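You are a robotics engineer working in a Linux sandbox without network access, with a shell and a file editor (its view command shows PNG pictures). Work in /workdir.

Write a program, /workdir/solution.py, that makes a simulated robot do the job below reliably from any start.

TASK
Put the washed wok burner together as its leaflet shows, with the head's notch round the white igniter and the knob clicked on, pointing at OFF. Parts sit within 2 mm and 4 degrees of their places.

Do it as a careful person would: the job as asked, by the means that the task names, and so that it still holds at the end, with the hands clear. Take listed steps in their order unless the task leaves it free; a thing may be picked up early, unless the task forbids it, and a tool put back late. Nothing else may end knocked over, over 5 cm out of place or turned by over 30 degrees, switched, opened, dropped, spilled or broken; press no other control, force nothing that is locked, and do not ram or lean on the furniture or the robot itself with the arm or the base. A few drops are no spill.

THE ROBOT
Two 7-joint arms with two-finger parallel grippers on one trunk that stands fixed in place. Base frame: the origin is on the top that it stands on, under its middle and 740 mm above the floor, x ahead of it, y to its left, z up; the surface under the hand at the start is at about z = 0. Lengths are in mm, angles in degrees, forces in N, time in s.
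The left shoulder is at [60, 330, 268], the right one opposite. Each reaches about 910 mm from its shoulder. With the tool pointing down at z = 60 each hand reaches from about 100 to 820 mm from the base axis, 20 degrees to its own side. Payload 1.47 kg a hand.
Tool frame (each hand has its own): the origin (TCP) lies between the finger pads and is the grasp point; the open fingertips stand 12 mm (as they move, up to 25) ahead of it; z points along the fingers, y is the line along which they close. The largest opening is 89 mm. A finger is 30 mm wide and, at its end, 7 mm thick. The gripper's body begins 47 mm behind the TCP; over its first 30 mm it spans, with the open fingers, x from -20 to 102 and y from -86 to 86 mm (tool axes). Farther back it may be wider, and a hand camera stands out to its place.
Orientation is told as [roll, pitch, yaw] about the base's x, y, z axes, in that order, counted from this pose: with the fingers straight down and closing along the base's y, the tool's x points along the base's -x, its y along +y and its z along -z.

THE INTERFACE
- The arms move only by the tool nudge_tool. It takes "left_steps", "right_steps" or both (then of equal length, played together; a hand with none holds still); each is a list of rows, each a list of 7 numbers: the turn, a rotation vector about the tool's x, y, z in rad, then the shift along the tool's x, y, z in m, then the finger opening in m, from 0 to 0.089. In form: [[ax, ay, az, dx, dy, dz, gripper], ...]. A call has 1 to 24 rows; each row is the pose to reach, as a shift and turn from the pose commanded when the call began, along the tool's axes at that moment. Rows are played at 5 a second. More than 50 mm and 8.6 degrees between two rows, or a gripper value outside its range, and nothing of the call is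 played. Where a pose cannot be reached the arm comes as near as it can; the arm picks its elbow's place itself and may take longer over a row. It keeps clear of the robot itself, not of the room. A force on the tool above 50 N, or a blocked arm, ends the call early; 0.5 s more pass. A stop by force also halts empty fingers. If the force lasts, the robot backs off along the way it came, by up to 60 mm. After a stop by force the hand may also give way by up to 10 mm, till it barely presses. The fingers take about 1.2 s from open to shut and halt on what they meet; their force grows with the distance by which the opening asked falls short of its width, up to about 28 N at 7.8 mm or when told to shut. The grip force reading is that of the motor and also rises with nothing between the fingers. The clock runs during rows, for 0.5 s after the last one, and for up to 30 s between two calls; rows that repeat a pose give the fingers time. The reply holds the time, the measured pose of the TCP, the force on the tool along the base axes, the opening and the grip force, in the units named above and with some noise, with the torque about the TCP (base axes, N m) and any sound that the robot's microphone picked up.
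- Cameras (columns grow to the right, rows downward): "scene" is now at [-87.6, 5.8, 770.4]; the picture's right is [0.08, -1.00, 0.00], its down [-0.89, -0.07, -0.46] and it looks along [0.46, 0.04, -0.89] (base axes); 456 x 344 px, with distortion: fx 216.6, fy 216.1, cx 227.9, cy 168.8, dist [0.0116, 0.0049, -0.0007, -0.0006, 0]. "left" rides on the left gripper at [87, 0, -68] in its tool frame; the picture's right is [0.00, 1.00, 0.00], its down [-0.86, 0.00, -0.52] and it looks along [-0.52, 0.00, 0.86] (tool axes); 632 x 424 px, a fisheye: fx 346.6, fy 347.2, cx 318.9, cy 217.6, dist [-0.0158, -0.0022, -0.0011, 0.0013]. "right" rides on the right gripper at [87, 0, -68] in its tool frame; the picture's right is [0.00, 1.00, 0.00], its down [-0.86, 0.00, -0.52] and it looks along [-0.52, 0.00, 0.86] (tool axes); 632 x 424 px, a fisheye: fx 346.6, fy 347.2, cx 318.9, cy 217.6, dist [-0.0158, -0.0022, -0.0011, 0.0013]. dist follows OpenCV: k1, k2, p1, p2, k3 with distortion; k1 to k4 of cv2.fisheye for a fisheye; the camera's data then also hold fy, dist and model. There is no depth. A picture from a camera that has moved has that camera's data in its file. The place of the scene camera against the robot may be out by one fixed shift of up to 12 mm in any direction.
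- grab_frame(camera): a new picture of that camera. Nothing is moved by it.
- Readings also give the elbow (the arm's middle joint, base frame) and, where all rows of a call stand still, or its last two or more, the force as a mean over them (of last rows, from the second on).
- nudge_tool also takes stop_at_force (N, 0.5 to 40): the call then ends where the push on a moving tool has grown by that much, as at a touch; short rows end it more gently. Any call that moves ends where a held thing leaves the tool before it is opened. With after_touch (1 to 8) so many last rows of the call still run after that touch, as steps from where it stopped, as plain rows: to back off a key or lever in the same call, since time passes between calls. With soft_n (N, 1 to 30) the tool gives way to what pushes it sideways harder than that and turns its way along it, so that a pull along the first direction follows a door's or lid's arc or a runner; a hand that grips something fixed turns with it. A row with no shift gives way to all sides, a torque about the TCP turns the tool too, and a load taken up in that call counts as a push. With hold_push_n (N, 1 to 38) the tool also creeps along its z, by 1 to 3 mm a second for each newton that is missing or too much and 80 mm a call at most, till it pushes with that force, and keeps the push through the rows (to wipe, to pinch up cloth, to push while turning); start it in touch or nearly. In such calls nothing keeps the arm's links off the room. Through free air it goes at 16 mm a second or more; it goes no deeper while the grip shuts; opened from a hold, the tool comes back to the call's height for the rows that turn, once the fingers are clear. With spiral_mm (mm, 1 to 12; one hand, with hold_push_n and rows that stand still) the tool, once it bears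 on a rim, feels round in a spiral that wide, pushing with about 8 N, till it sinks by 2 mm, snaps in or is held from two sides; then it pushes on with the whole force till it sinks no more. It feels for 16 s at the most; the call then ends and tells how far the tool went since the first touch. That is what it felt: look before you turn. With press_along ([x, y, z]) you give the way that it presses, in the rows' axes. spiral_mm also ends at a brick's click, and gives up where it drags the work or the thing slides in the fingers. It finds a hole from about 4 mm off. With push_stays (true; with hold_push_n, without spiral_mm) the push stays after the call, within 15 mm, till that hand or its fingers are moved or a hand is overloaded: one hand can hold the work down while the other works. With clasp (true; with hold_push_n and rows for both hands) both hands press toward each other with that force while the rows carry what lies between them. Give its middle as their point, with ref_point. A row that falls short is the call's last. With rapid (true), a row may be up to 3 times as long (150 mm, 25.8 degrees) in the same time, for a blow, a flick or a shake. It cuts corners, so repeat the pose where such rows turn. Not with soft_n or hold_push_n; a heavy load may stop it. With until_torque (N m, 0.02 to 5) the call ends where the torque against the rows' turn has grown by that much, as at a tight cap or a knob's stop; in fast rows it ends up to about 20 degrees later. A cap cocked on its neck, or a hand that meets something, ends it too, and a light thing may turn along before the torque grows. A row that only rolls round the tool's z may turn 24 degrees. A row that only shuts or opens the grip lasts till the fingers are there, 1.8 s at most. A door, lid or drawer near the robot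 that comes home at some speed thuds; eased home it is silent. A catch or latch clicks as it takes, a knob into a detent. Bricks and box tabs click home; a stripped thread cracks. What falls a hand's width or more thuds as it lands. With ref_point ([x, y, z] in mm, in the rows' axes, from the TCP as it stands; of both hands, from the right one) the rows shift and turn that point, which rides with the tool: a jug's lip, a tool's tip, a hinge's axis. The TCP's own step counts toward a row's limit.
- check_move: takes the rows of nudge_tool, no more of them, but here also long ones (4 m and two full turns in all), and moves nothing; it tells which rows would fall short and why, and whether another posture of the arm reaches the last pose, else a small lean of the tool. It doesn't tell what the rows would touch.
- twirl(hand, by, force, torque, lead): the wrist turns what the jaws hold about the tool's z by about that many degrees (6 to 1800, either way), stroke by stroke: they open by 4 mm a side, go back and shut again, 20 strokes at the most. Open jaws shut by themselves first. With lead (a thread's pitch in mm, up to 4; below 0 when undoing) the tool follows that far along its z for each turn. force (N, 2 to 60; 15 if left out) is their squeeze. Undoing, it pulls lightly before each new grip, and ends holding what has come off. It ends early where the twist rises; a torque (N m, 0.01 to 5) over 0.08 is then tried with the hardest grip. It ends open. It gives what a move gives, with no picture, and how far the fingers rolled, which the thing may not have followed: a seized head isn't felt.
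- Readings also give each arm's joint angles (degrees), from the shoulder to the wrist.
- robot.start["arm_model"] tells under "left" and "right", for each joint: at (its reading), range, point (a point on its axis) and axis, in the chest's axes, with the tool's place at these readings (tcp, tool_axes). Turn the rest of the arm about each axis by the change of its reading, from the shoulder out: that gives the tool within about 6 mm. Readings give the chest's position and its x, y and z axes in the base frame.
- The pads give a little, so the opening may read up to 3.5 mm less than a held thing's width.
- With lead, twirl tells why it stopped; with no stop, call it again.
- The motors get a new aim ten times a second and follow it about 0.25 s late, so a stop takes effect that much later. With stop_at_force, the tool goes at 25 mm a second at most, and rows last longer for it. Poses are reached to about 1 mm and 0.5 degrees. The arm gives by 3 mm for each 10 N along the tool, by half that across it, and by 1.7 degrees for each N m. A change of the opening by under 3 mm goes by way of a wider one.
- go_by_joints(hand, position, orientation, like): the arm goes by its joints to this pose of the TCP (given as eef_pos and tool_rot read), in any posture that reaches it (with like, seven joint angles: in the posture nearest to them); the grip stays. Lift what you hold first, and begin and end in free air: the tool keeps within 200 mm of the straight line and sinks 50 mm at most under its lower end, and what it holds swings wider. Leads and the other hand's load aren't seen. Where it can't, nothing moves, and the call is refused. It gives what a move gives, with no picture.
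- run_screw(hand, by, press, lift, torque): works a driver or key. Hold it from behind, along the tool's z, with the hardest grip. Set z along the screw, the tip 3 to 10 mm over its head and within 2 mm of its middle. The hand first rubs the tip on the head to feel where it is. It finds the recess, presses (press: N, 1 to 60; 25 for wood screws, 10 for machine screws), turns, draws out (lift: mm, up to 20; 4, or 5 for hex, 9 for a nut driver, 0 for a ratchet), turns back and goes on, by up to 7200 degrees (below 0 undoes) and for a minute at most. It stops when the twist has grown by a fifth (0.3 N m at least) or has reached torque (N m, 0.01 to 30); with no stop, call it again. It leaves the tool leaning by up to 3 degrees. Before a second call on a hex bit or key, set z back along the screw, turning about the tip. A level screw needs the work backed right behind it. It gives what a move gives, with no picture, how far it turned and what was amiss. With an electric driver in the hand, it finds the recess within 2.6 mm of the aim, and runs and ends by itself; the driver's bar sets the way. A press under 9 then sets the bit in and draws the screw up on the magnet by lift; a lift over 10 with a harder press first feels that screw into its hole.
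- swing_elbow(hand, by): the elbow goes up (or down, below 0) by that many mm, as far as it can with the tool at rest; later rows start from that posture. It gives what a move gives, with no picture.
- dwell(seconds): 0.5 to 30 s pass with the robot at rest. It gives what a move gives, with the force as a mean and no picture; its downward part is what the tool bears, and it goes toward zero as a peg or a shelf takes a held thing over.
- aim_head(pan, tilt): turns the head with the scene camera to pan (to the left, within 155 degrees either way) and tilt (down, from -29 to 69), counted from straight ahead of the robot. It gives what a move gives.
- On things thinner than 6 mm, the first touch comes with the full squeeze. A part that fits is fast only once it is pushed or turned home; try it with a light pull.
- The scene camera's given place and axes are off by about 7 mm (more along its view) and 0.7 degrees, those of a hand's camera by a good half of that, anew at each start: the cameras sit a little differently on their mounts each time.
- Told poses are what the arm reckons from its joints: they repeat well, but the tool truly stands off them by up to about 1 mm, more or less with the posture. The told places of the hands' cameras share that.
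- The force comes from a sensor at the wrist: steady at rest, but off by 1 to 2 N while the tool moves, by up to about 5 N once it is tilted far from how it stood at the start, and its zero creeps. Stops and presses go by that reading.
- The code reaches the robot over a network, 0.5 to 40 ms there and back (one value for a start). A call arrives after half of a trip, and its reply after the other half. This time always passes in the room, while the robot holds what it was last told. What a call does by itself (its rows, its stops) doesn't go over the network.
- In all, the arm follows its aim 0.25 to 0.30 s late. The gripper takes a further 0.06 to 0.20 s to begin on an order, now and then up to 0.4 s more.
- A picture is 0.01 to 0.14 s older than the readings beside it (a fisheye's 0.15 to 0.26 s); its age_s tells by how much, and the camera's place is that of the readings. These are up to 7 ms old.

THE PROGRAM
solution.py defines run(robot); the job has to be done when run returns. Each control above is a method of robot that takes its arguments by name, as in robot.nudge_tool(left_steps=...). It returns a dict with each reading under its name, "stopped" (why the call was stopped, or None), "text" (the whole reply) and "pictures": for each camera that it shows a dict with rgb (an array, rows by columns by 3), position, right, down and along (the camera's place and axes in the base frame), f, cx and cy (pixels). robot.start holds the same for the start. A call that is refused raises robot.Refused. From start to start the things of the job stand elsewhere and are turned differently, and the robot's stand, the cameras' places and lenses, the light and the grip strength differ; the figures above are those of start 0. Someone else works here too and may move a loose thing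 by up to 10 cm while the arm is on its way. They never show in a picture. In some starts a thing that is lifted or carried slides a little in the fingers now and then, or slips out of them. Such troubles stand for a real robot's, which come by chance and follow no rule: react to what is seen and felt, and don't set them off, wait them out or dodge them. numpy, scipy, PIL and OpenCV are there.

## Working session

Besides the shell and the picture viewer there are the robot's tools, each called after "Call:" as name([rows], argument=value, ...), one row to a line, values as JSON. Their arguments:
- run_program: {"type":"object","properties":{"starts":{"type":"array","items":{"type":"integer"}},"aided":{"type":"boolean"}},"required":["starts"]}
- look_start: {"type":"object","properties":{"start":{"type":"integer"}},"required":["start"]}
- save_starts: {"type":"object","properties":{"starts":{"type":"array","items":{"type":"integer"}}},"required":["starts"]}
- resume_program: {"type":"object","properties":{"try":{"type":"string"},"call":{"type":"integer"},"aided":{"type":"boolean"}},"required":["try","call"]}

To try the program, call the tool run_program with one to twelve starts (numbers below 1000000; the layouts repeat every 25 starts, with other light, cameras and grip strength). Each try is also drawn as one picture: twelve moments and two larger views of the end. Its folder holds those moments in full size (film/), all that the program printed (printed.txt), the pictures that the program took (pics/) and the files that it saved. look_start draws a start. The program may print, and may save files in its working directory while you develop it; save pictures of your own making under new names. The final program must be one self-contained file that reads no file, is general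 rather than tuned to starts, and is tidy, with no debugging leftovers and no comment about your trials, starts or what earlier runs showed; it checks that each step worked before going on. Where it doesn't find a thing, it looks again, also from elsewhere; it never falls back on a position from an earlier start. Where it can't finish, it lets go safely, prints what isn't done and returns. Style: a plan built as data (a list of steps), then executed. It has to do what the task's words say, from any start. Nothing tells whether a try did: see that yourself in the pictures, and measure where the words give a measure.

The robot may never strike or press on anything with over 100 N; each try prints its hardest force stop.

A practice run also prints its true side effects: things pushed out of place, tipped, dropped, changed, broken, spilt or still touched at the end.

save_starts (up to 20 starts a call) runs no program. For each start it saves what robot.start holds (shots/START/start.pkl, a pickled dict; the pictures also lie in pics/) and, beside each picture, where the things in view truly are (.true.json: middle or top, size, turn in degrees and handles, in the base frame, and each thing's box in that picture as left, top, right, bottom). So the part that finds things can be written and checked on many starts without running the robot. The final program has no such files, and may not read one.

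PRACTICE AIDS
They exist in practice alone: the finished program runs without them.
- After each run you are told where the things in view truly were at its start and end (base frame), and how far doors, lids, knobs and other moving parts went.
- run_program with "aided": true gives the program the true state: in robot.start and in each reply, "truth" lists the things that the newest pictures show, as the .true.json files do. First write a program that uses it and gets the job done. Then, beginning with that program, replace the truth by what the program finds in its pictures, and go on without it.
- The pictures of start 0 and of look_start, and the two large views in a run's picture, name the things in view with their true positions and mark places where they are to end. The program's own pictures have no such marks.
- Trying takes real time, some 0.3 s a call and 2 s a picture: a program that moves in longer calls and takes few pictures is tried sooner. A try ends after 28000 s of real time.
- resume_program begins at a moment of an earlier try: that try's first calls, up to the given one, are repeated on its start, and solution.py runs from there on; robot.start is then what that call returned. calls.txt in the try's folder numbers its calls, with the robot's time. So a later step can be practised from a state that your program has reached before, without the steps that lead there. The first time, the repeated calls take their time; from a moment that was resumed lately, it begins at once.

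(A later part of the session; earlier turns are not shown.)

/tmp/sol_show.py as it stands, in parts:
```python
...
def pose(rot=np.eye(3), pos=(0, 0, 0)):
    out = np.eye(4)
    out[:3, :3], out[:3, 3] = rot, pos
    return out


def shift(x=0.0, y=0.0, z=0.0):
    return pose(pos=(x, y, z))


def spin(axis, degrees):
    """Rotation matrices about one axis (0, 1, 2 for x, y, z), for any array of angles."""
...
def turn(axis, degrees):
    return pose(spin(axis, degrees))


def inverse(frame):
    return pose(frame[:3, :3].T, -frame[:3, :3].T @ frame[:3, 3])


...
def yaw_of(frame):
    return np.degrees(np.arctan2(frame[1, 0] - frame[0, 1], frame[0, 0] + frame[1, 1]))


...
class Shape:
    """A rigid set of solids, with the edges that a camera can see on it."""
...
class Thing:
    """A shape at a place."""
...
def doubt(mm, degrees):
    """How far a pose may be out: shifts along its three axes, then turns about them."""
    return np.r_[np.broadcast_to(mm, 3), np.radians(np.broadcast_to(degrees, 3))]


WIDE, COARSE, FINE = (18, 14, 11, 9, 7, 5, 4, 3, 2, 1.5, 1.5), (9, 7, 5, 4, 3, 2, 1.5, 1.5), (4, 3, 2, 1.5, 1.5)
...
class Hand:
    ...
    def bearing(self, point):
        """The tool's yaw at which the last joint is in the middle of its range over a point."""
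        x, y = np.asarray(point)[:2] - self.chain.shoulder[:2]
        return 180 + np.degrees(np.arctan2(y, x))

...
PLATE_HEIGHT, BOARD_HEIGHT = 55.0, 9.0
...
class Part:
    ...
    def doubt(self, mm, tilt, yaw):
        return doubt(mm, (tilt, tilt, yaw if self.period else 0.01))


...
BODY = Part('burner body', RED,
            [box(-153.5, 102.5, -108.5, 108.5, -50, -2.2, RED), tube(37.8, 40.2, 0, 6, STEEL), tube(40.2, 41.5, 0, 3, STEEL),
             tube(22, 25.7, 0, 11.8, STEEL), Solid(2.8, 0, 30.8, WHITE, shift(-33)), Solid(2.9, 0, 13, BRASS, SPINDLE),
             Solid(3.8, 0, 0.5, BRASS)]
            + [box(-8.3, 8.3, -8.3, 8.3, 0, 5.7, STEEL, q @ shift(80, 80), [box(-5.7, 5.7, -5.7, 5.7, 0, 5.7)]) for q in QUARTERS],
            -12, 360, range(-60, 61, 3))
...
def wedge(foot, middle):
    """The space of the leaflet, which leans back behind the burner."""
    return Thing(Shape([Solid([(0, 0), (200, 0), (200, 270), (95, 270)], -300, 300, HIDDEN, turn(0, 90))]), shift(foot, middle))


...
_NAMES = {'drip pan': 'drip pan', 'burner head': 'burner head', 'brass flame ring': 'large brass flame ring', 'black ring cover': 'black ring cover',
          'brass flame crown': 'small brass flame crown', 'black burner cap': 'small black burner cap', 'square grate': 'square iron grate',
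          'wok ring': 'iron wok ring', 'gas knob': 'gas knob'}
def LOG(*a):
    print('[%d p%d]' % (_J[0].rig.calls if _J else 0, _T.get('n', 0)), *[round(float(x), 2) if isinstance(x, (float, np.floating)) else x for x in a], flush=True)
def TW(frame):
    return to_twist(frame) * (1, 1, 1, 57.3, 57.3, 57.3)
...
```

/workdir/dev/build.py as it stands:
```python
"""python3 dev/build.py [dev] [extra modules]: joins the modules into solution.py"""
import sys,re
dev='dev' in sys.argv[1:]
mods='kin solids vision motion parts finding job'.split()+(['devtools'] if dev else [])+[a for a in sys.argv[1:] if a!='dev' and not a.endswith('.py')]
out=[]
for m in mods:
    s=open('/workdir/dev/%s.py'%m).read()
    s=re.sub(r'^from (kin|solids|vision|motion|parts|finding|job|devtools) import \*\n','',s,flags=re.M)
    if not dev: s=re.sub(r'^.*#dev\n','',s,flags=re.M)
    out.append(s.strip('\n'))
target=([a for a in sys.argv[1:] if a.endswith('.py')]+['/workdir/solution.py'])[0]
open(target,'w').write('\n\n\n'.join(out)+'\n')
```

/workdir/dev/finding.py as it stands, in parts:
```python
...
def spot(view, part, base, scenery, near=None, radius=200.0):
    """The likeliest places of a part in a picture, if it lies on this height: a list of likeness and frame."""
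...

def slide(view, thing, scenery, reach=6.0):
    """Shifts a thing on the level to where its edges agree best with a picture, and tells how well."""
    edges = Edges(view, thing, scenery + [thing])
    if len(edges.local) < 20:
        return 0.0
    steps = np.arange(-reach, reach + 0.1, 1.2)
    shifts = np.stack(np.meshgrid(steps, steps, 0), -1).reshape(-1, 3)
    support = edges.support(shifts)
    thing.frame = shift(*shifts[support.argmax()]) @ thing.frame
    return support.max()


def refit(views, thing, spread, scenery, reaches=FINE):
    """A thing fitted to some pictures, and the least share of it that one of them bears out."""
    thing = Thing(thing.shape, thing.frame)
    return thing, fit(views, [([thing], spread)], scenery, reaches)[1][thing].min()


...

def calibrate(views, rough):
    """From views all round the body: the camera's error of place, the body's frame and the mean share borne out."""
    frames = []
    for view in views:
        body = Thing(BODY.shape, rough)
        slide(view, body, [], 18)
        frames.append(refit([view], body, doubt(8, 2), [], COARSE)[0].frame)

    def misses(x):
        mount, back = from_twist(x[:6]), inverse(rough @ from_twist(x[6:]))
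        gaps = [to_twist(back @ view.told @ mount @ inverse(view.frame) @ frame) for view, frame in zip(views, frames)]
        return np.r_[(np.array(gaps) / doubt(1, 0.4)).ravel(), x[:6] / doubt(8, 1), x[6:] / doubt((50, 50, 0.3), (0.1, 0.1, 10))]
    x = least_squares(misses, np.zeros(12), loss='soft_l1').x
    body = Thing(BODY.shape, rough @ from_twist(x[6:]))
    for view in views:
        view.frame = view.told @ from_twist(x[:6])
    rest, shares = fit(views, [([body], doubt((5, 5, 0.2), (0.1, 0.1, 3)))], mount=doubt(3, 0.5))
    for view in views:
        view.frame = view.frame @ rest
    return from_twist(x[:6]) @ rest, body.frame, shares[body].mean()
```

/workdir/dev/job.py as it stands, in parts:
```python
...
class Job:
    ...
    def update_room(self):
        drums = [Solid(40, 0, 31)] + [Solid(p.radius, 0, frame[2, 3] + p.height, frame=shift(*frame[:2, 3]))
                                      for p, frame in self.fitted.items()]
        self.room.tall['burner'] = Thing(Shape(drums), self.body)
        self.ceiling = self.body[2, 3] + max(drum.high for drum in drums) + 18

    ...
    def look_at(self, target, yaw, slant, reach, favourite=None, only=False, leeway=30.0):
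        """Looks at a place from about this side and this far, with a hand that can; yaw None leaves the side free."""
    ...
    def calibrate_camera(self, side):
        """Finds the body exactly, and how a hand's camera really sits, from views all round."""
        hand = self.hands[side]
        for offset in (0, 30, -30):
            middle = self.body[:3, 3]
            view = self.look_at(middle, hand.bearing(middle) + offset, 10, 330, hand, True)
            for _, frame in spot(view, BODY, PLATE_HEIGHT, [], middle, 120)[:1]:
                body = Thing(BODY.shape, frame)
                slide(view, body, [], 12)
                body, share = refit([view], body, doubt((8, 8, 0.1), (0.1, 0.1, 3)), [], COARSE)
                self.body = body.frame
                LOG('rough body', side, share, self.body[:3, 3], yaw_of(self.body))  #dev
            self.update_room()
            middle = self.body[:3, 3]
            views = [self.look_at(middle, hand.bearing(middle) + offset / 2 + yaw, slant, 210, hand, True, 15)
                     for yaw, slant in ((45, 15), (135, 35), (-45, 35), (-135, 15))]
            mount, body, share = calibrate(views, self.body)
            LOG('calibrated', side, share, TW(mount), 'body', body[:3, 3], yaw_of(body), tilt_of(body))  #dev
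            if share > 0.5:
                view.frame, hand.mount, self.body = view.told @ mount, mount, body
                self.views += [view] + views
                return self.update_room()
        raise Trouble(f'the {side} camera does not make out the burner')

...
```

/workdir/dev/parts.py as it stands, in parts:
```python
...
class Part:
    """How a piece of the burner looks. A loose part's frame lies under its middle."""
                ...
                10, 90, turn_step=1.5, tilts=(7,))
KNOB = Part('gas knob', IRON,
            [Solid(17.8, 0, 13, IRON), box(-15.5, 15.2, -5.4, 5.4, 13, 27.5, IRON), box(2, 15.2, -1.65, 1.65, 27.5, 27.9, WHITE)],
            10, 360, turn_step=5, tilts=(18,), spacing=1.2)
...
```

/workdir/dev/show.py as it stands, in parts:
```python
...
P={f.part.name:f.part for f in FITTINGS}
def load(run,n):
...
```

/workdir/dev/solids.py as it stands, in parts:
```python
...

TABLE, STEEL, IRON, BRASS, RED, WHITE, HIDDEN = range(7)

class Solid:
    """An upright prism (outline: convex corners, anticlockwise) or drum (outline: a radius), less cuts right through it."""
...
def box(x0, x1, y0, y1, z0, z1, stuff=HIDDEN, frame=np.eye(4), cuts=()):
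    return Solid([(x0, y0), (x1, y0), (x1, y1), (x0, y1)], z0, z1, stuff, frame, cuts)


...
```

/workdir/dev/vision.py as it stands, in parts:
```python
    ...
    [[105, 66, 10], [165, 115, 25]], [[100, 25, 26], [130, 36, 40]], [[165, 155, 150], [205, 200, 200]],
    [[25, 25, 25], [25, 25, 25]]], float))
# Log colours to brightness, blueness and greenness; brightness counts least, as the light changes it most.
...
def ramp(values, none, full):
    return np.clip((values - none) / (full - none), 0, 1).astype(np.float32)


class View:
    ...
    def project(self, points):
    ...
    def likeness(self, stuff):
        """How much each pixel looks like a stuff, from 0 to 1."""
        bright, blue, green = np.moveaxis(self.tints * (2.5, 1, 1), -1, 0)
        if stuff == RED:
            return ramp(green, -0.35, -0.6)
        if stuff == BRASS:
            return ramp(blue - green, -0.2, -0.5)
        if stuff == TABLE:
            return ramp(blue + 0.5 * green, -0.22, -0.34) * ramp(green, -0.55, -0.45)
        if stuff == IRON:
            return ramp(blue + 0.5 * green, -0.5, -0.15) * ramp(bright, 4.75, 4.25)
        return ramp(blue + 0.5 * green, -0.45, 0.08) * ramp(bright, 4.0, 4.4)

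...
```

```bash
cd /workdir; python3 - <<'E'
import re
s=open('dev/finding.py').read()
old=s[s.index('def calibrate('):s.index('    def misses(x):')]
new='''def locate_body(view, guesses, reach):
    """The body's frame as one view shows it, from a camera that may sit nearer or farther than it is told."""
    bodies = [Thing(BODY.shape, shift(*depth * view.frame[:3, 2]) @ guess @ turn(2, yaw))
              for guess, depth, yaw in product(guesses, (-8, 0, 8, 16), (-2, 2))]
    likeliest = sorted(bodies, key=lambda body: -slide(view, body, [], reach, 2.0))[:3]
    return max((refit([view], body, doubt(8, 2), [], COARSE) for body in likeliest), key=lambda entry: entry[1])[0].frame


def calibrate(views, rough):
    """From views all round the body: the camera's error of place, the body's frame and the mean share borne out."""
    frames = [locate_body(view, [rough], 26) for view in views]

'''
s=s.replace(old,new)
s=s.replace('def slide(view, thing, scenery, reach=6.0):','def slide(view, thing, scenery, reach=6.0, step=1.2):').replace('reach + 0.1, 1.2)','reach + 0.1, step)')
open('dev/finding.py','w').write(s)
E
cat > /tmp/tc2.py <<'E'
import sys,glob,time,re
sys.path.insert(0,'/workdir/dev')
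from show import *
rng=np.random.default_rng(0)
for run in sys.argv[1:]:
    log=open(f'/workdir/runs/{run}/printed.txt').read()
    last=int(re.findall(r'p(\d+)\] calibrated',log)[-1])+1
    body=load(run,last).st['body']; mounts=load(run,last).st['mounts']; scene=load(run,1).st['body']
    for n,side in re.findall(r'p(\d+)\] rough body (\w+)',log):
        v=load(run,n); v.frame=v.told.copy(); t=time.time()
        f=locate_body(v,[scene]+[fr for _,fr in spot(v,BODY,PLATE_HEIGHT,[],scene[:3,3],120)[:1]],36)
        print(run,side,n,'scene',TW(inverse(body)@scene)[[0,1,5]],'found',TW(inverse(body)@f),'%.1fs'%(time.time()-t),flush=True)
E
(python3 /tmp/tc2.py 014_start14 014_start8 014_start3 014_start0 014_start5 014_start15 > /tmp/a.txt &) ; sleep 3; python3 /tmp/tc.py 014_start3 014_start5 014_start8 014_start14; cat /tmp/a.txt
```

```text
014_start3 left 5 [-4.72  1.08 -2.72] ['0.74 0.1 3.2s', '0.74 0.1 3.2s']
014_start3 right 10 [  4.49  -1.98 -11.69] ['0.73 1.2 3.2s', '0.73 1.3 3.2s']
014_start3 right 15 [  4.49  -1.98 -11.69] ['0.72 0.9 3.2s', '0.72 1.0 3.1s']
014_start5 left 5 [ 4.93 -2.29 -7.73] ['0.75 0.8 3.1s', '0.75 1.0 3.2s']
014_start5 right 10 [ 1.02  3.33 -7.48] ['0.70 0.2 3.1s', '0.70 0.2 3.4s']
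014_start8 left 5 [-2.04  0.88 -0.03] ['0.70 0.1 3.0s', '0.70 0.1 2.9s']
014_start8 right 10 [-2.26 -3.2   2.13] ['0.71 0.3 3.0s', '0.71 0.3 3.2s']
014_start8 right 15 [-2.26 -3.2   2.13] ['0.72 0.9 3.2s', '0.72 0.9 3.2s']
014_start8 right 20 [-2.26 -3.2   2.13] ['0.72 0.1 3.2s', '0.72 0.1 3.3s']
014_start14 left 5 [-5.07  0.82 -4.1 ] ['0.74 0.3 3.2s', '0.74 0.2 3.1s']
014_start14 right 10 [-2.3  -4.21  4.88] ['0.65 0.3 3.0s', '0.65 0.3 3.0s']
014_start14 right 15 [-2.3  -4.21  4.88] ['0.66 0.3 3.0s', '0.66 0.2 2.9s']
014_start14 right 20 [-2.3  -4.21  4.88] ['0.67 0.1 3.0s', '0.67 0.1 3.0s']
014_start14 left 1 scene [11.73  8.84  0.15] found [-2.43 -2.43 -4.19 -0.29 -0.4  -0.85] 2.1s
014_start14 right 6 scene [11.73  8.84  0.15] found [ 0.94 -1.23  5.79  0.52 -0.24  0.08] 2.1s
014_start14 right 11 scene [11.73  8.84  0.15] found [ 1.15 -0.94  6.02  0.52 -0.15  0.1 ] 2.1s
014_start14 right 16 scene [11.73  8.84  0.15] found [-0.1  -1.99  5.57 -0.11 -0.57  0.21] 2.2s
014_start8 left 1 scene [-9.69 14.03  1.72] found [-1.43 -3.24 -0.18 -0.89 -0.04 -0.38] 2.1s
014_start8 right 6 scene [-9.69 14.03  1.72] found [ 0.82 -4.99  3.9  -0.41 -0.06 -0.15] 2.1s
014_start8 right 11 scene [-9.69 14.03  1.72] found [ 2.59 -4.16  3.72 -0.37 -0.26 -0.18] 2.1s
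014_start8 right 16 scene [-9.69 14.03  1.72] found [-2.08 -4.79  4.41 -0.45 -0.07 -0.11] 2.2s
014_start3 left 1 scene [-7.48  7.15  0.13] found [-2.65 -2.47 -2.7  -0.34 -0.25  0.41] 2.0s
014_start3 right 6 scene [-7.48  7.15  0.13] found [ -4.84  -0.54 -11.99   0.21  -0.22   0.01] 2.2s
014_start3 right 11 scene [-7.48  7.15  0.13] found [ -3.69  -2.64 -11.53   0.6   -0.12   0.08] 2.1s
014_start0 left 1 scene [-19.07   2.66  -0.06] found [-5.43 -0.2   1.82 -0.69  0.39 -0.02] 2.0s
014_start0 right 6 scene [-19.07   2.66  -0.06] found [ 1.95 -0.56  0.82 -0.2   0.19  0.41] 2.2s
014_start5 left 1 scene [-10.02  16.06   0.89] found [-0.71  5.4  -7.07 -0.41 -0.2  -0.97] 2.2s
014_start5 right 6 scene [-10.02  16.06   0.89] found [-1.38  3.52 -8.2   0.35  0.24 -0.47] 2.0s
014_start15 left 1 scene [-8.34  4.35 -0.92] found [-3.5   0.47  1.96  0.01  0.09  0.25] 2.1s
014_start15 right 6 scene [-8.34  4.35 -0.92] found [-5.76 -2.12 -5.87  0.21  0.03  0.24] 2.2s
```

```bash
cd /workdir; python3 - <<'E'
s=open('dev/job.py').read()
old=s[s.index("            for _, frame in spot(view, BODY, PLATE_HEIGHT, [], middle, 120)[:1]:"):s.index("            views = [self.look_at(middle, hand.bearing(middle) + offset / 2")]
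new='''            spots = [frame for _, frame in spot(view, BODY, PLATE_HEIGHT, [], middle, 120)[:1]]
            rough = locate_body(view, [self.body] + spots, 36)
            LOG('rough body', side, rough[:3, 3], yaw_of(rough))  #dev
            middle = np.r_[rough[:2, 3], PLATE_HEIGHT]
            self.body = pose(spin(2, yaw_of(rough)), middle)
            self.update_room()
'''
s=s.replace(old,new)
open('dev/job.py','w').write(s)
E
grep -E "survey" runs/014_start5/printed.txt | cut -c1-170; grep -h "survey gas knob" runs/014_start*/printed.txt | cut -c1-150; python3 dev/show.py 014_start5 11 12 13 14 raw
```

```text
[52 p14]   survey brass flame ring 0.83 at [263.8 560.9   8.6] t0.3 y0.0 | ERR [ 1.7  1.9 -0.9] yaw 0.0 true tilt 0
[52 p14]   survey black burner cap 0.81 at [346.3 281.7  -0.2] t0.2 y-0.0 | ERR [-1.7  7.7 -9.2] yaw 0.0 true tilt 0
[52 p14]   survey brass flame crown 0.75 at [247.7 425.1  -0. ] t0.1 y0.0 | ERR [-2.3  2.1 -9. ] yaw 0.0 true tilt 0
[52 p14]   survey black ring cover 0.68 at [204.3 303.6   8.1] t9.3 y-0.4 | ERR [-0.5  4.5  0. ] yaw 0.0 true tilt 9
[52 p14]   survey wok ring 0.66 at [ 441.  -405.1    6.2] t6.8 y57.5 | ERR [ 2.   0.1 -1.9] yaw 0.5 true tilt 7
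[52 p14]   survey square grate 0.63 at [495.8 482.2   3.7] t2.9 y16.2 | ERR [ 1.2 -1.5 -0.8] yaw -0.8 true tilt 3
[52 p14]   survey drip pan 0.61 at [ 443.1 -136.3   10. ] t0.3 y0.0 | ERR [1.  0.7 0.5] yaw 0.0 true tilt 0
[52 p14]   survey burner head 0.38 at [ 204.5 -123.6   10.6] t17.8 y160.0 | ERR [ 3.3 -1.6  4.8] yaw -0.0 true tilt 18
[52 p14]   survey gas knob 0.31 at [348.6 281.2   9. ] t0.0 y-14.3 | ERR [101.6 528.2   0. ] yaw 80.7 true tilt 0
[52 p14]   survey gas knob 0.17 at [494.7 570.6   9. ] t0.0 y1.4 | ERR [247.7 817.6   0. ] yaw 96.4 true tilt 0
[52 p14]   survey burner head 0.13 at [ 565.5 -803.2   -0. ] t0.1 y135.9 | ERR [ 369.5 -681.2   -5. ] yaw -24.1 true tilt 18
[52 p14]   survey gas knob 0.11 at [531.4 416.6   0. ] t0.1 y-104.3 | ERR [284.4 663.6  -9. ] yaw -9.3 true tilt 0
[52 p14]   survey burner head 0.11 at [ 94.  357.7   8.5] t15.2 y59.1 | ERR [-104.1  475.8    2.9] yaw -100.9 true tilt 18
[50 p14]   survey gas knob 0.39 at [ 126.9 -221.3    2.8] t16.8 y37.4 | ERR [0.6 0.9 2.2] yaw -26.6 true tilt 0
[50 p14]   survey gas knob 0.25 at [466.4 201.4   7.9] t21.2 y-127.1 | ERR [342.7 416.4   7. ] yaw 168.9 true tilt 0
[50 p14]   survey gas knob 0.16 at [ 555.5 -846.7    3.6] t17.6 y7.2 | ERR [ 435.3 -623.5    3. ] yaw -56.8 true tilt 0
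[84 p24]   survey gas knob 0.45 at [ 283.8 -413.5    8.6] t12.0 y-158.4 | ERR [ 1.7  0.4 -0.7] yaw 22.6 true tilt 0
[84 p24]   survey gas knob 0.28 at [488.4 135.2   9.1] t0.0 y54.6 | ERR [206.4 546.2   0.1] yaw -124.4 true tilt 0
[84 p24]   survey gas knob 0.13 at [533.9 406.7   5.2] t14.9 y1.7 | ERR [252.5 821.3  -4.3] yaw -177.3 true tilt 0
[53 p14]   survey gas knob 0.51 at [ 154.9 -255.7   -0.6] t15.0 y164.0 | ERR [-3.7 -0.2 -1.1] yaw 0.0 true tilt 0
[53 p14]   survey gas knob 0.34 at [ 545.2 -839.9    8. ] t22.5 y-155.3 | ERR [ 395.5 -585.4    7. ] yaw 40.7 true tilt 0
[53 p14]   survey gas knob 0.26 at [442.8 394.8   6.9] t18.6 y-174.5 | ERR [284.8 646.5   6.1] yaw 21.5 true tilt 0
[54 p14]   survey gas knob 0.6 at [ 218.  -279.8    0.1] t0.3 y20.9 | ERR [-4.  -3.7 -8.9] yaw -2.1 true tilt 0
[54 p14]   survey gas knob 0.17 at [412.9 335.7   6.9] t19.1 y-114.0 | ERR [195.4 612.6  -2.8] yaw -137.0 true tilt 0
[51 p14]   survey gas knob 0.47 at [ 285.8 -359.7    0.5] t11.0 y110.1 | ERR [-0.2 -0.6 -8.8] yaw 10.1 true tilt 0
[51 p14]   survey gas knob 0.25 at [401.6 199.6   0. ] t0.0 y158.5 | ERR [113.6 560.6  -9. ] yaw 58.5 true tilt 0
[51 p14]   survey gas knob 0.18 at [561.8 542.1   9. ] t0.1 y108.0 | ERR [273.8 903.1  -0. ] yaw 8.0 true tilt 0
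[51 p14]   survey gas knob 0.42 at [ 205.4 -420.8    5.8] t15.7 y-85.2 | ERR [-1.3 -1.7 -3.7] yaw 29.8 true tilt 0
[51 p14]   survey gas knob 0.3 at [447.1 184.2   7.2] t20.1 y-49.5 | ERR [247.3 606.8  -2.7] yaw 65.5 true tilt 0
[51 p14]   survey gas knob 0.12 at [504.6 375.6   9. ] t0.0 y-59.4 | ERR [301.6 794.6  -0. ] yaw 55.6 true tilt 0
[67 p19]   survey gas knob 0.4 at [ 255.8 -363.3    7.8] t12.5 y82.4 | ERR [-1.9 -0.1 -1.5] yaw -18.6 true tilt 0
[67 p19]   survey gas knob 0.34 at [333.8 221.6   9. ] t23.3 y-175.8 | ERR [ 84.4 583.2  -1.2] yaw 83.2 true tilt 0
[67 p19]   survey gas knob 0.18 at [507.9 500.8   6.3] t18.1 y-10.8 | ERR [256.9 861.2  -3.4] yaw -111.8 true tilt 0
[52 p14]   survey gas knob 0.31 at [ 203.8 -254.1    7.7] t15.0 y-174.9 | ERR [-1.9 -1.3 -1.8] yaw 2.1 true tilt 0
[52 p14]   survey gas knob 0.22 at [447.3 345.5   9. ] t0.0 y179.5 | ERR [243.3 601.5   0. ] yaw -3.5 true tilt 0
[52 p14]   survey gas knob 0.17 at [415.9 510.3   6. ] t23.6 y-17.8 | ERR [207.9 762.3  -4.2] yaw 159.2 true tilt 0
[52 p14]   survey gas knob 0.31 at [348.6 281.2   9. ] t0.0 y-14.3 | ERR [101.6 528.2   0. ] yaw 80.7 true tilt 0
[52 p14]   survey gas knob 0.17 at [494.7 570.6   9. ] t0.0 y1.4 | ERR [247.7 817.6   0. ] yaw 96.4 true tilt 0
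[52 p14]   survey gas knob 0.11 at [531.4 416.6   0. ] t0.1 y-104.3 | ERR [284.4 663.6  -9. ] yaw -9.3 true tilt 0
[51 p14]   survey gas knob 0.68 at [ 283.2 -512.3    8.9] t0.1 y-171.7 | ERR [ 2.2 -0.3 -0.1] yaw 0.3 true tilt 0
[83 p24]   survey gas knob 0.41 at [ 314.9 -376.5    7.7] t15.3 y-27.4 | ERR [-0.6 -2.7 -1.8] yaw 38.6 true tilt 0
[83 p24]   survey gas knob 0.26 at [392.1 226.1   8.1] t22.2 y-95.4 | ERR [ 84.4 604.3  -2. ] yaw -29.4 true tilt 0
[83 p24]   survey gas knob 0.13 at [410.1 556.1  -0. ] t0.0 y178.0 | ERR [ 98.1 931.   -9. ] yaw -116.0 true tilt 0
[53 p14]   survey gas knob 0.38 at [ 206.2 -307.4    6.9] t17.4 y164.8 | ERR [-0.3  2.9 -2.8] yaw 37.8 true tilt 0
[53 p14]   survey gas knob 0.19 at [249.5 330.2   9. ] t0.0 y5.8 | ERR [ 40.5 637.2   0. ] yaw -121.2 true tilt 0
[53 p14]   survey gas knob 0.12 at [324.1 516.2   5.3] t16.9 y0.2 | ERR [114.8 827.3  -4.3] yaw -126.8 true tilt 0
```

View /tmp/m.png

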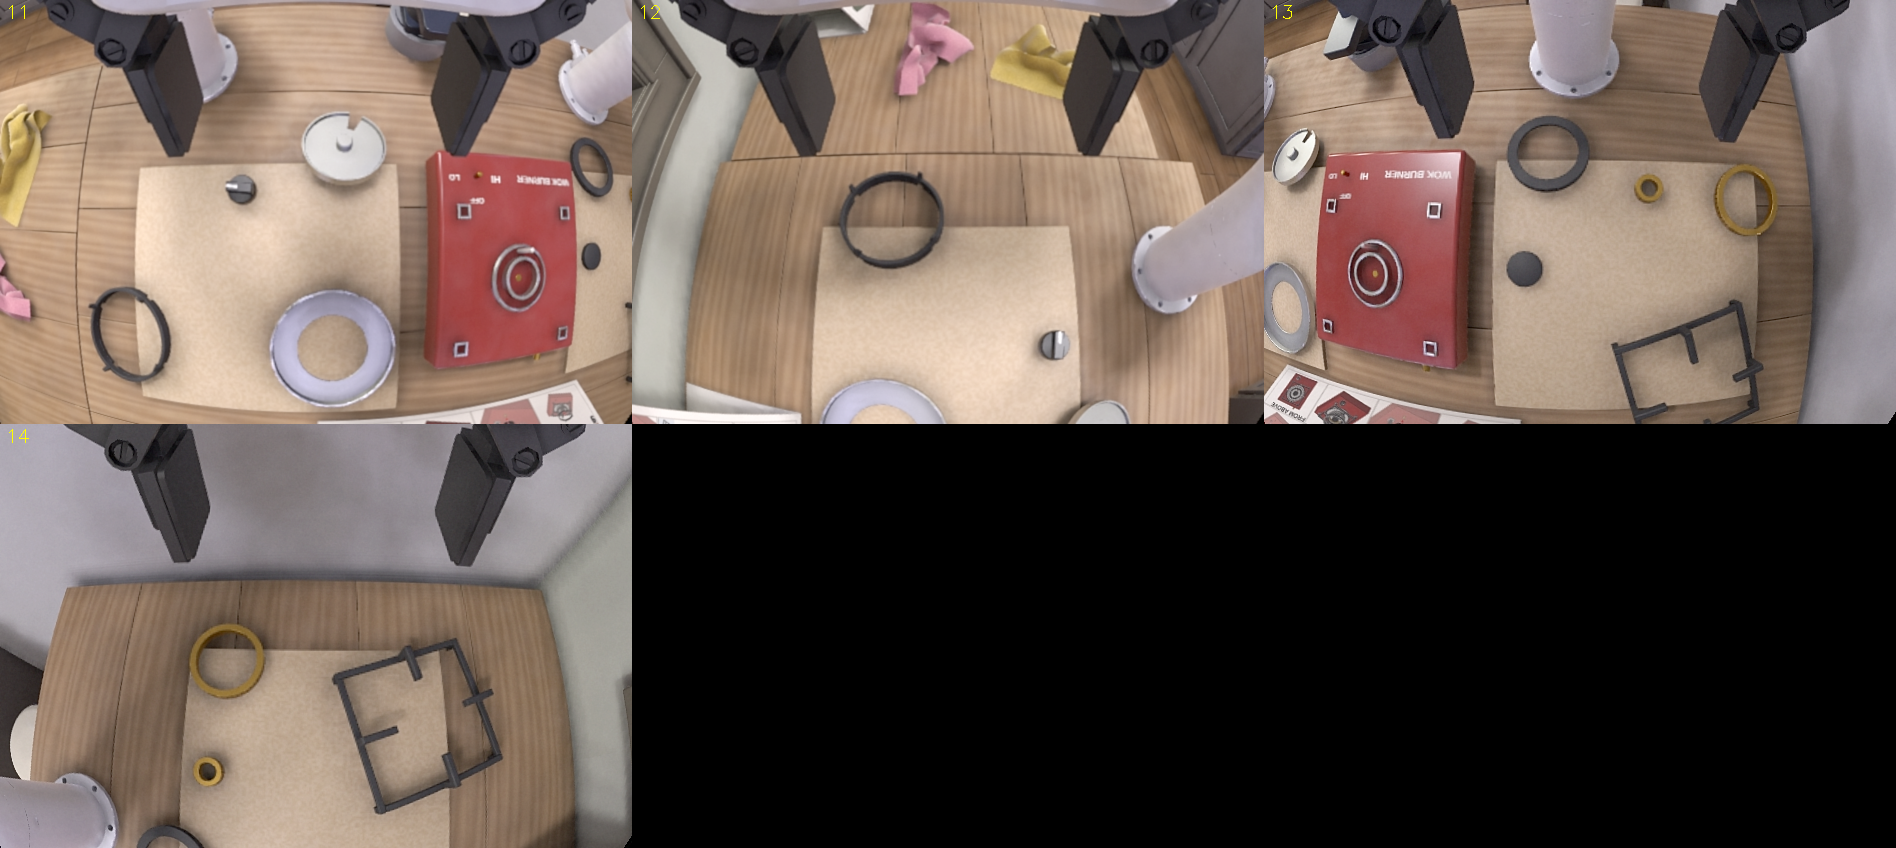

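```bash
cd /workdir; cat > /tmp/tk.py <<'E'
import sys,glob,time,re,os
sys.path.insert(0,'/workdir/dev')
from show import *
rows=[]
for run in sorted(os.path.basename(r) for r in glob.glob('runs/014_*')):
    log=open(f'/workdir/runs/{run}/printed.txt').read()
    n=int(re.findall(r'p(\d+)\] room',log)[0]); row=[]
    ns=[n-3,n-2]+[int(x) for x in re.findall(r'p(\d+)\]   recognise gas knob',log)[:2]]
    for k in (ns+ns)[:4]:
        v=load(run,k); t=v.truth.get('gas knob')
        if not t: row.append(np.zeros((100,200,3),np.uint8)); continue
        c=v.project(np.array(t['centre'],float)); h=int(v.focal[0]*32/np.linalg.norm(v.frame[:3,3]-t['centre']))
        crop=lambda im: cv2.resize(cv2.getRectSubPix(im,(2*h,2*h),tuple(map(float,c))),(100,100),interpolation=cv2.INTER_CUBIC)
        row.append(np.hstack([crop(v.raw[...,::-1].copy()),crop(np.uint8(255*v.likeness(KNOB.stuff))[...,None].repeat(3,2))]))
    rows.append(np.hstack(row))
cv2.imwrite('/tmp/m.png',np.hstack([np.vstack(rows[:6]),np.vstack(rows[6:])]))
E
python3 - <<'E'
s=open('/workdir/dev/solids.py').read()
s=s.replace("TABLE, STEEL, IRON, BRASS, RED, WHITE, HIDDEN = range(7)","TABLE, STEEL, IRON, BRASS, RED, WHITE, PLASTIC, HIDDEN = range(8)")
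open('/workdir/dev/solids.py','w').write(s)
s=open('/workdir/dev/vision.py').read()
s=s.replace("    [[25, 25, 25], [25, 25, 25]]], float))","    [[24, 23, 25], [50, 50, 55]], [[25, 25, 25], [25, 25, 25]]], float))")
s=s.replace("""        return ramp(blue + 0.5 * green, -0.45, 0.08)""","""        if stuff == PLASTIC:
            return ramp(blue + 0.5 * green, -0.4, -0.1) * ramp(bright, 5.5, 4.6)
        return ramp(blue + 0.5 * green, -0.45, 0.08)""")
open('/workdir/dev/vision.py','w').write(s)
s=open('/workdir/dev/parts.py').read()
s=s.replace("""KNOB = Part('gas knob', IRON,
            [Solid(17.8, 0, 13, IRON), box(-15.5, 15.2, -5.4, 5.4, 13, 27.5, IRON), box(2, 15.2, -1.65, 1.65, 27.5, 27.9, WHITE)],""","""KNOB = Part('gas knob', PLASTIC,
            [Solid(17.8, 0, 13, PLASTIC), box(-15.5, 15.2, -5.4, 5.4, 13, 27.5, PLASTIC),
             box(2, 15.2, -1.65, 1.65, 27.5, 27.9, WHITE)],""")
open('/workdir/dev/parts.py','w').write(s)
E
python3 /tmp/tk.py
```

```text
(no output)
```

View /tmp/m.png

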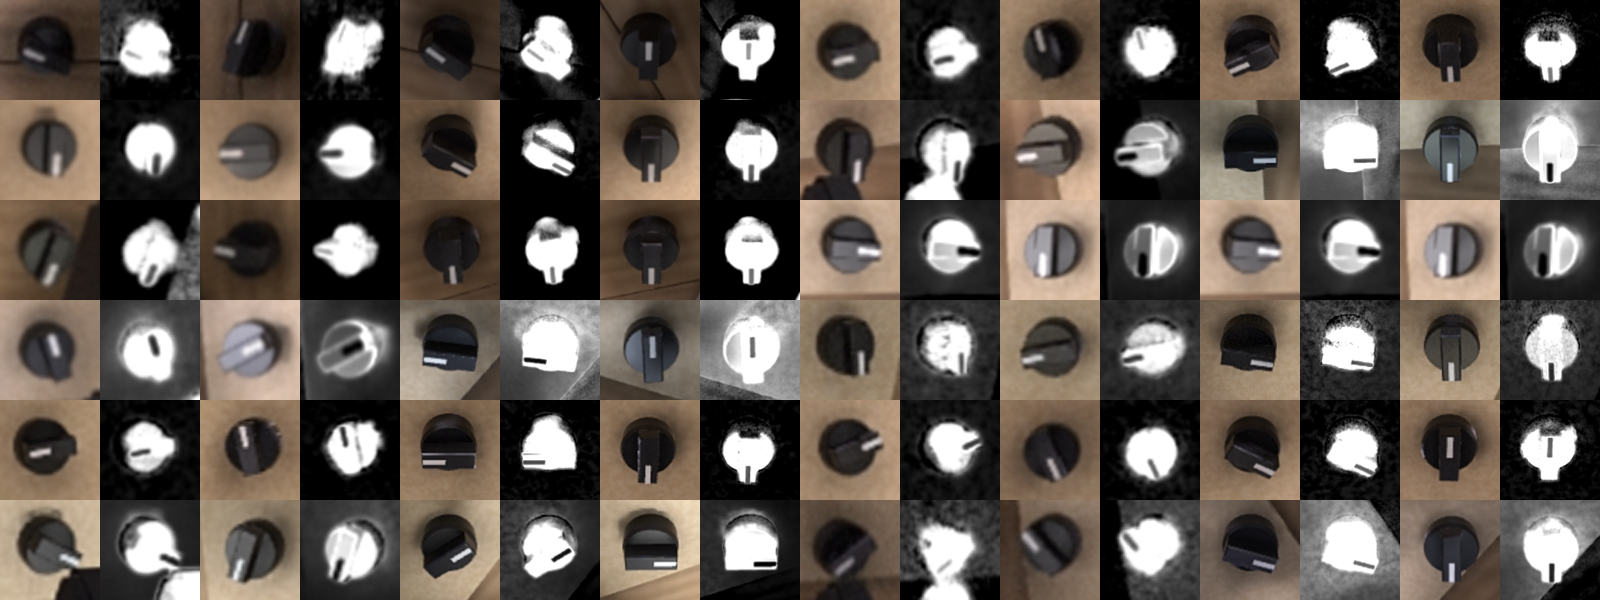

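```bash
cd /workdir; cat > /tmp/ts.py <<'E'
"""spot scores of the true place vs the best false place, per part, over survey and study pictures"""
import sys,glob,time,re,os
sys.path.insert(0,'/workdir/dev')
from show import *
names=sys.argv[1:] or list(P)
res={k:[] for k in names}
for run in sorted(os.path.basename(r) for r in glob.glob('runs/014_*')):
    log=open(f'/workdir/runs/{run}/printed.txt').read()
    n=int(re.findall(r'p(\d+)\] room',log)[0])
    vs=[load(run,k) for k in range(n-3,n+1)]
    truth={}
    for v in vs: truth.update(v.truth)
    stands=[Thing(Shape([Solid(65,0,12),Solid(48,0,270)]),shift(60,y)) for y in (330,-330)]+[Thing(Shape([Solid(55,0,60),Solid(30,0,700)]),shift(10))]
    sc=stands+vs[0].assembly+[S.wedge(vs[0].st['body'][0,3]+130,vs[0].st['body'][1,3])]
    for name in names:
        part=P[name]; t=truth[S._NAMES[name]]
        good=[];bad=[0]
        for v in vs:
            g=[0]
            for s,f in spot(v,part,4.5,sc):
                (g if np.hypot(*(f[:2,3]-t['centre'][:2]))<16 else bad).append(s)
            good.append(max(g))
        good=sorted(good)[::-1]
        res[name].append('%.2f,%.2f/%.2f'%(good[0],good[1],max(bad)))
for k,r in res.items(): print('%-18s'%k,' '.join(r))
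E
python3 /tmp/ts.py
```

```text
drip pan           0.63,0.21/0.15 0.67,0.29/0.00 0.64,0.26/0.00 0.66,0.19/0.20 0.71,0.25/0.00 0.63,0.42/0.00 0.71,0.32/0.00 0.70,0.19/0.00 0.74,0.33/0.15 0.49,0.24/0.16 0.48,0.17/0.16 0.73,0.39/0.15
burner head        0.72,0.69/0.33 0.37,0.00/0.30 0.54,0.42/0.29 0.41,0.40/0.31 0.53,0.42/0.36 0.57,0.40/0.43 0.66,0.54/0.31 0.50,0.42/0.37 0.51,0.48/0.36 0.52,0.47/0.39 0.55,0.50/0.40 0.56,0.41/0.33
brass flame ring   0.87,0.84/0.25 0.94,0.86/0.26 0.85,0.61/0.26 0.83,0.29/0.29 0.91,0.89/0.26 0.95,0.91/0.24 0.88,0.86/0.27 0.92,0.83/0.27 0.93,0.92/0.25 0.84,0.74/0.26 0.91,0.82/0.27 0.76,0.75/0.28
black ring cover   0.76,0.74/0.32 0.83,0.75/0.29 0.81,0.78/0.26 0.59,0.35/0.31 0.84,0.83/0.24 0.80,0.79/0.29 0.86,0.83/0.26 0.66,0.64/0.36 0.80,0.79/0.28 0.79,0.79/0.27 0.85,0.85/0.28 0.65,0.57/0.29
brass flame crown  0.90,0.88/0.47 0.78,0.68/0.47 0.92,0.86/0.49 0.92,0.73/0.47 0.88,0.47/0.48 0.92,0.84/0.37 0.96,0.76/0.49 0.97,0.74/0.47 0.92,0.88/0.47 0.98,0.45/0.50 0.80,0.72/0.51 0.78,0.77/0.49
black burner cap   0.77,0.44/0.58 0.00,0.00/0.47 0.90,0.90/0.60 0.90,0.85/0.64 0.89,0.88/0.58 0.43,0.41/0.51 0.88,0.87/0.57 0.55,0.43/0.44 0.92,0.90/0.50 0.00,0.00/0.63 0.89,0.88/0.60 0.81,0.80/0.64
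square grate       0.67,0.52/0.28 0.70,0.55/0.29 0.67,0.61/0.28 0.59,0.37/0.27 0.69,0.44/0.33 0.66,0.62/0.33 0.69,0.47/0.35 0.46,0.29/0.23 0.77,0.60/0.34 0.67,0.59/0.29 0.71,0.65/0.29 0.55,0.50/0.29
wok ring           0.83,0.75/0.21 0.69,0.59/0.23 0.74,0.72/0.20 0.85,0.69/0.22 0.77,0.70/0.22 0.82,0.77/0.24 0.80,0.73/0.23 0.80,0.75/0.22 0.77,0.73/0.23 0.73,0.69/0.21 0.80,0.74/0.21 0.78,0.71/0.22
gas knob           0.83,0.74/0.78 0.76,0.72/0.60 0.74,0.49/0.95 0.58,0.00/0.69 0.77,0.66/0.97 0.60,0.59/0.61 0.73,0.67/0.96 0.58,0.00/0.51 0.62,0.49/0.78 0.60,0.58/0.54 0.78,0.68/0.89 0.68,0.42/0.76
```

```bash
cd /workdir; grep -h -E "(survey|search|recognise) black burner cap" runs/014_start14/printed.txt runs/014_start7/printed.txt runs/014_start2/printed.txt | cut -c1-150; sed -e "s/gas knob')/small black burner cap')/; s/recognise gas knob/recognise black burner cap/; s/n-3,n-2/n-1,n/; s/KNOB.stuff/CAP.stuff/" /tmp/tk.py > /tmp/tk2.py; python3 /tmp/tk2.py
```

```text
[84 p24]   survey black burner cap 0.84 at [493.1 134.3   6.7] t13.8 y-0.3 | ERR [-0.   0.5 -2.4] yaw 0.0 true tilt 0
[243 p56]   recognise black burner cap 1 0.87 at [492.4 133.    8.1] t0.2 y-0.3 | ERR [ 0.4 -1.1 -0.9] yaw 0.0 true tilt 0
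[249 p57]   recognise black burner cap 2 0.84 at [492.4 133.5   8.2] t0.1 y-0.3 | ERR [ 0.4 -0.5 -0.8] yaw 0.0 true tilt 0
[51 p14]   survey black burner cap 0.74 at [488.6 184.8   5.2] t16.0 y0.0 | ERR [ 2.2 -0.2 -3.9] yaw 0.0 true tilt 0
[267 p54]   recognise black burner cap 1 0.89 at [485.5 184.4   8.5] t0.1 y0.0 | ERR [ 0.5 -0.6 -0.5] yaw 0.0 true tilt 0
[273 p55]   recognise black burner cap 2 0.86 at [485.7 184.8   8.2] t0.1 y0.0 | ERR [ 0.7 -0.2 -0.8] yaw 0.0 true tilt 0
[51 p14]   survey black burner cap 0.81 at [455.2 194.5   0. ] t0.1 y0.0 | ERR [ 3.2  8.5 -9. ] yaw 0.0 true tilt 0
[213 p46]   recognise black burner cap 1 0.88 at [452.8 185.5   8.1] t0.2 y0.0 | ERR [ 0.8 -0.5 -0.9] yaw 0.0 true tilt 0
[217 p47]   recognise black burner cap 2 0.88 at [453.  185.4   8.1] t0.2 y0.0 | ERR [ 1.  -0.6 -0.9] yaw 0.0 true tilt 0
```

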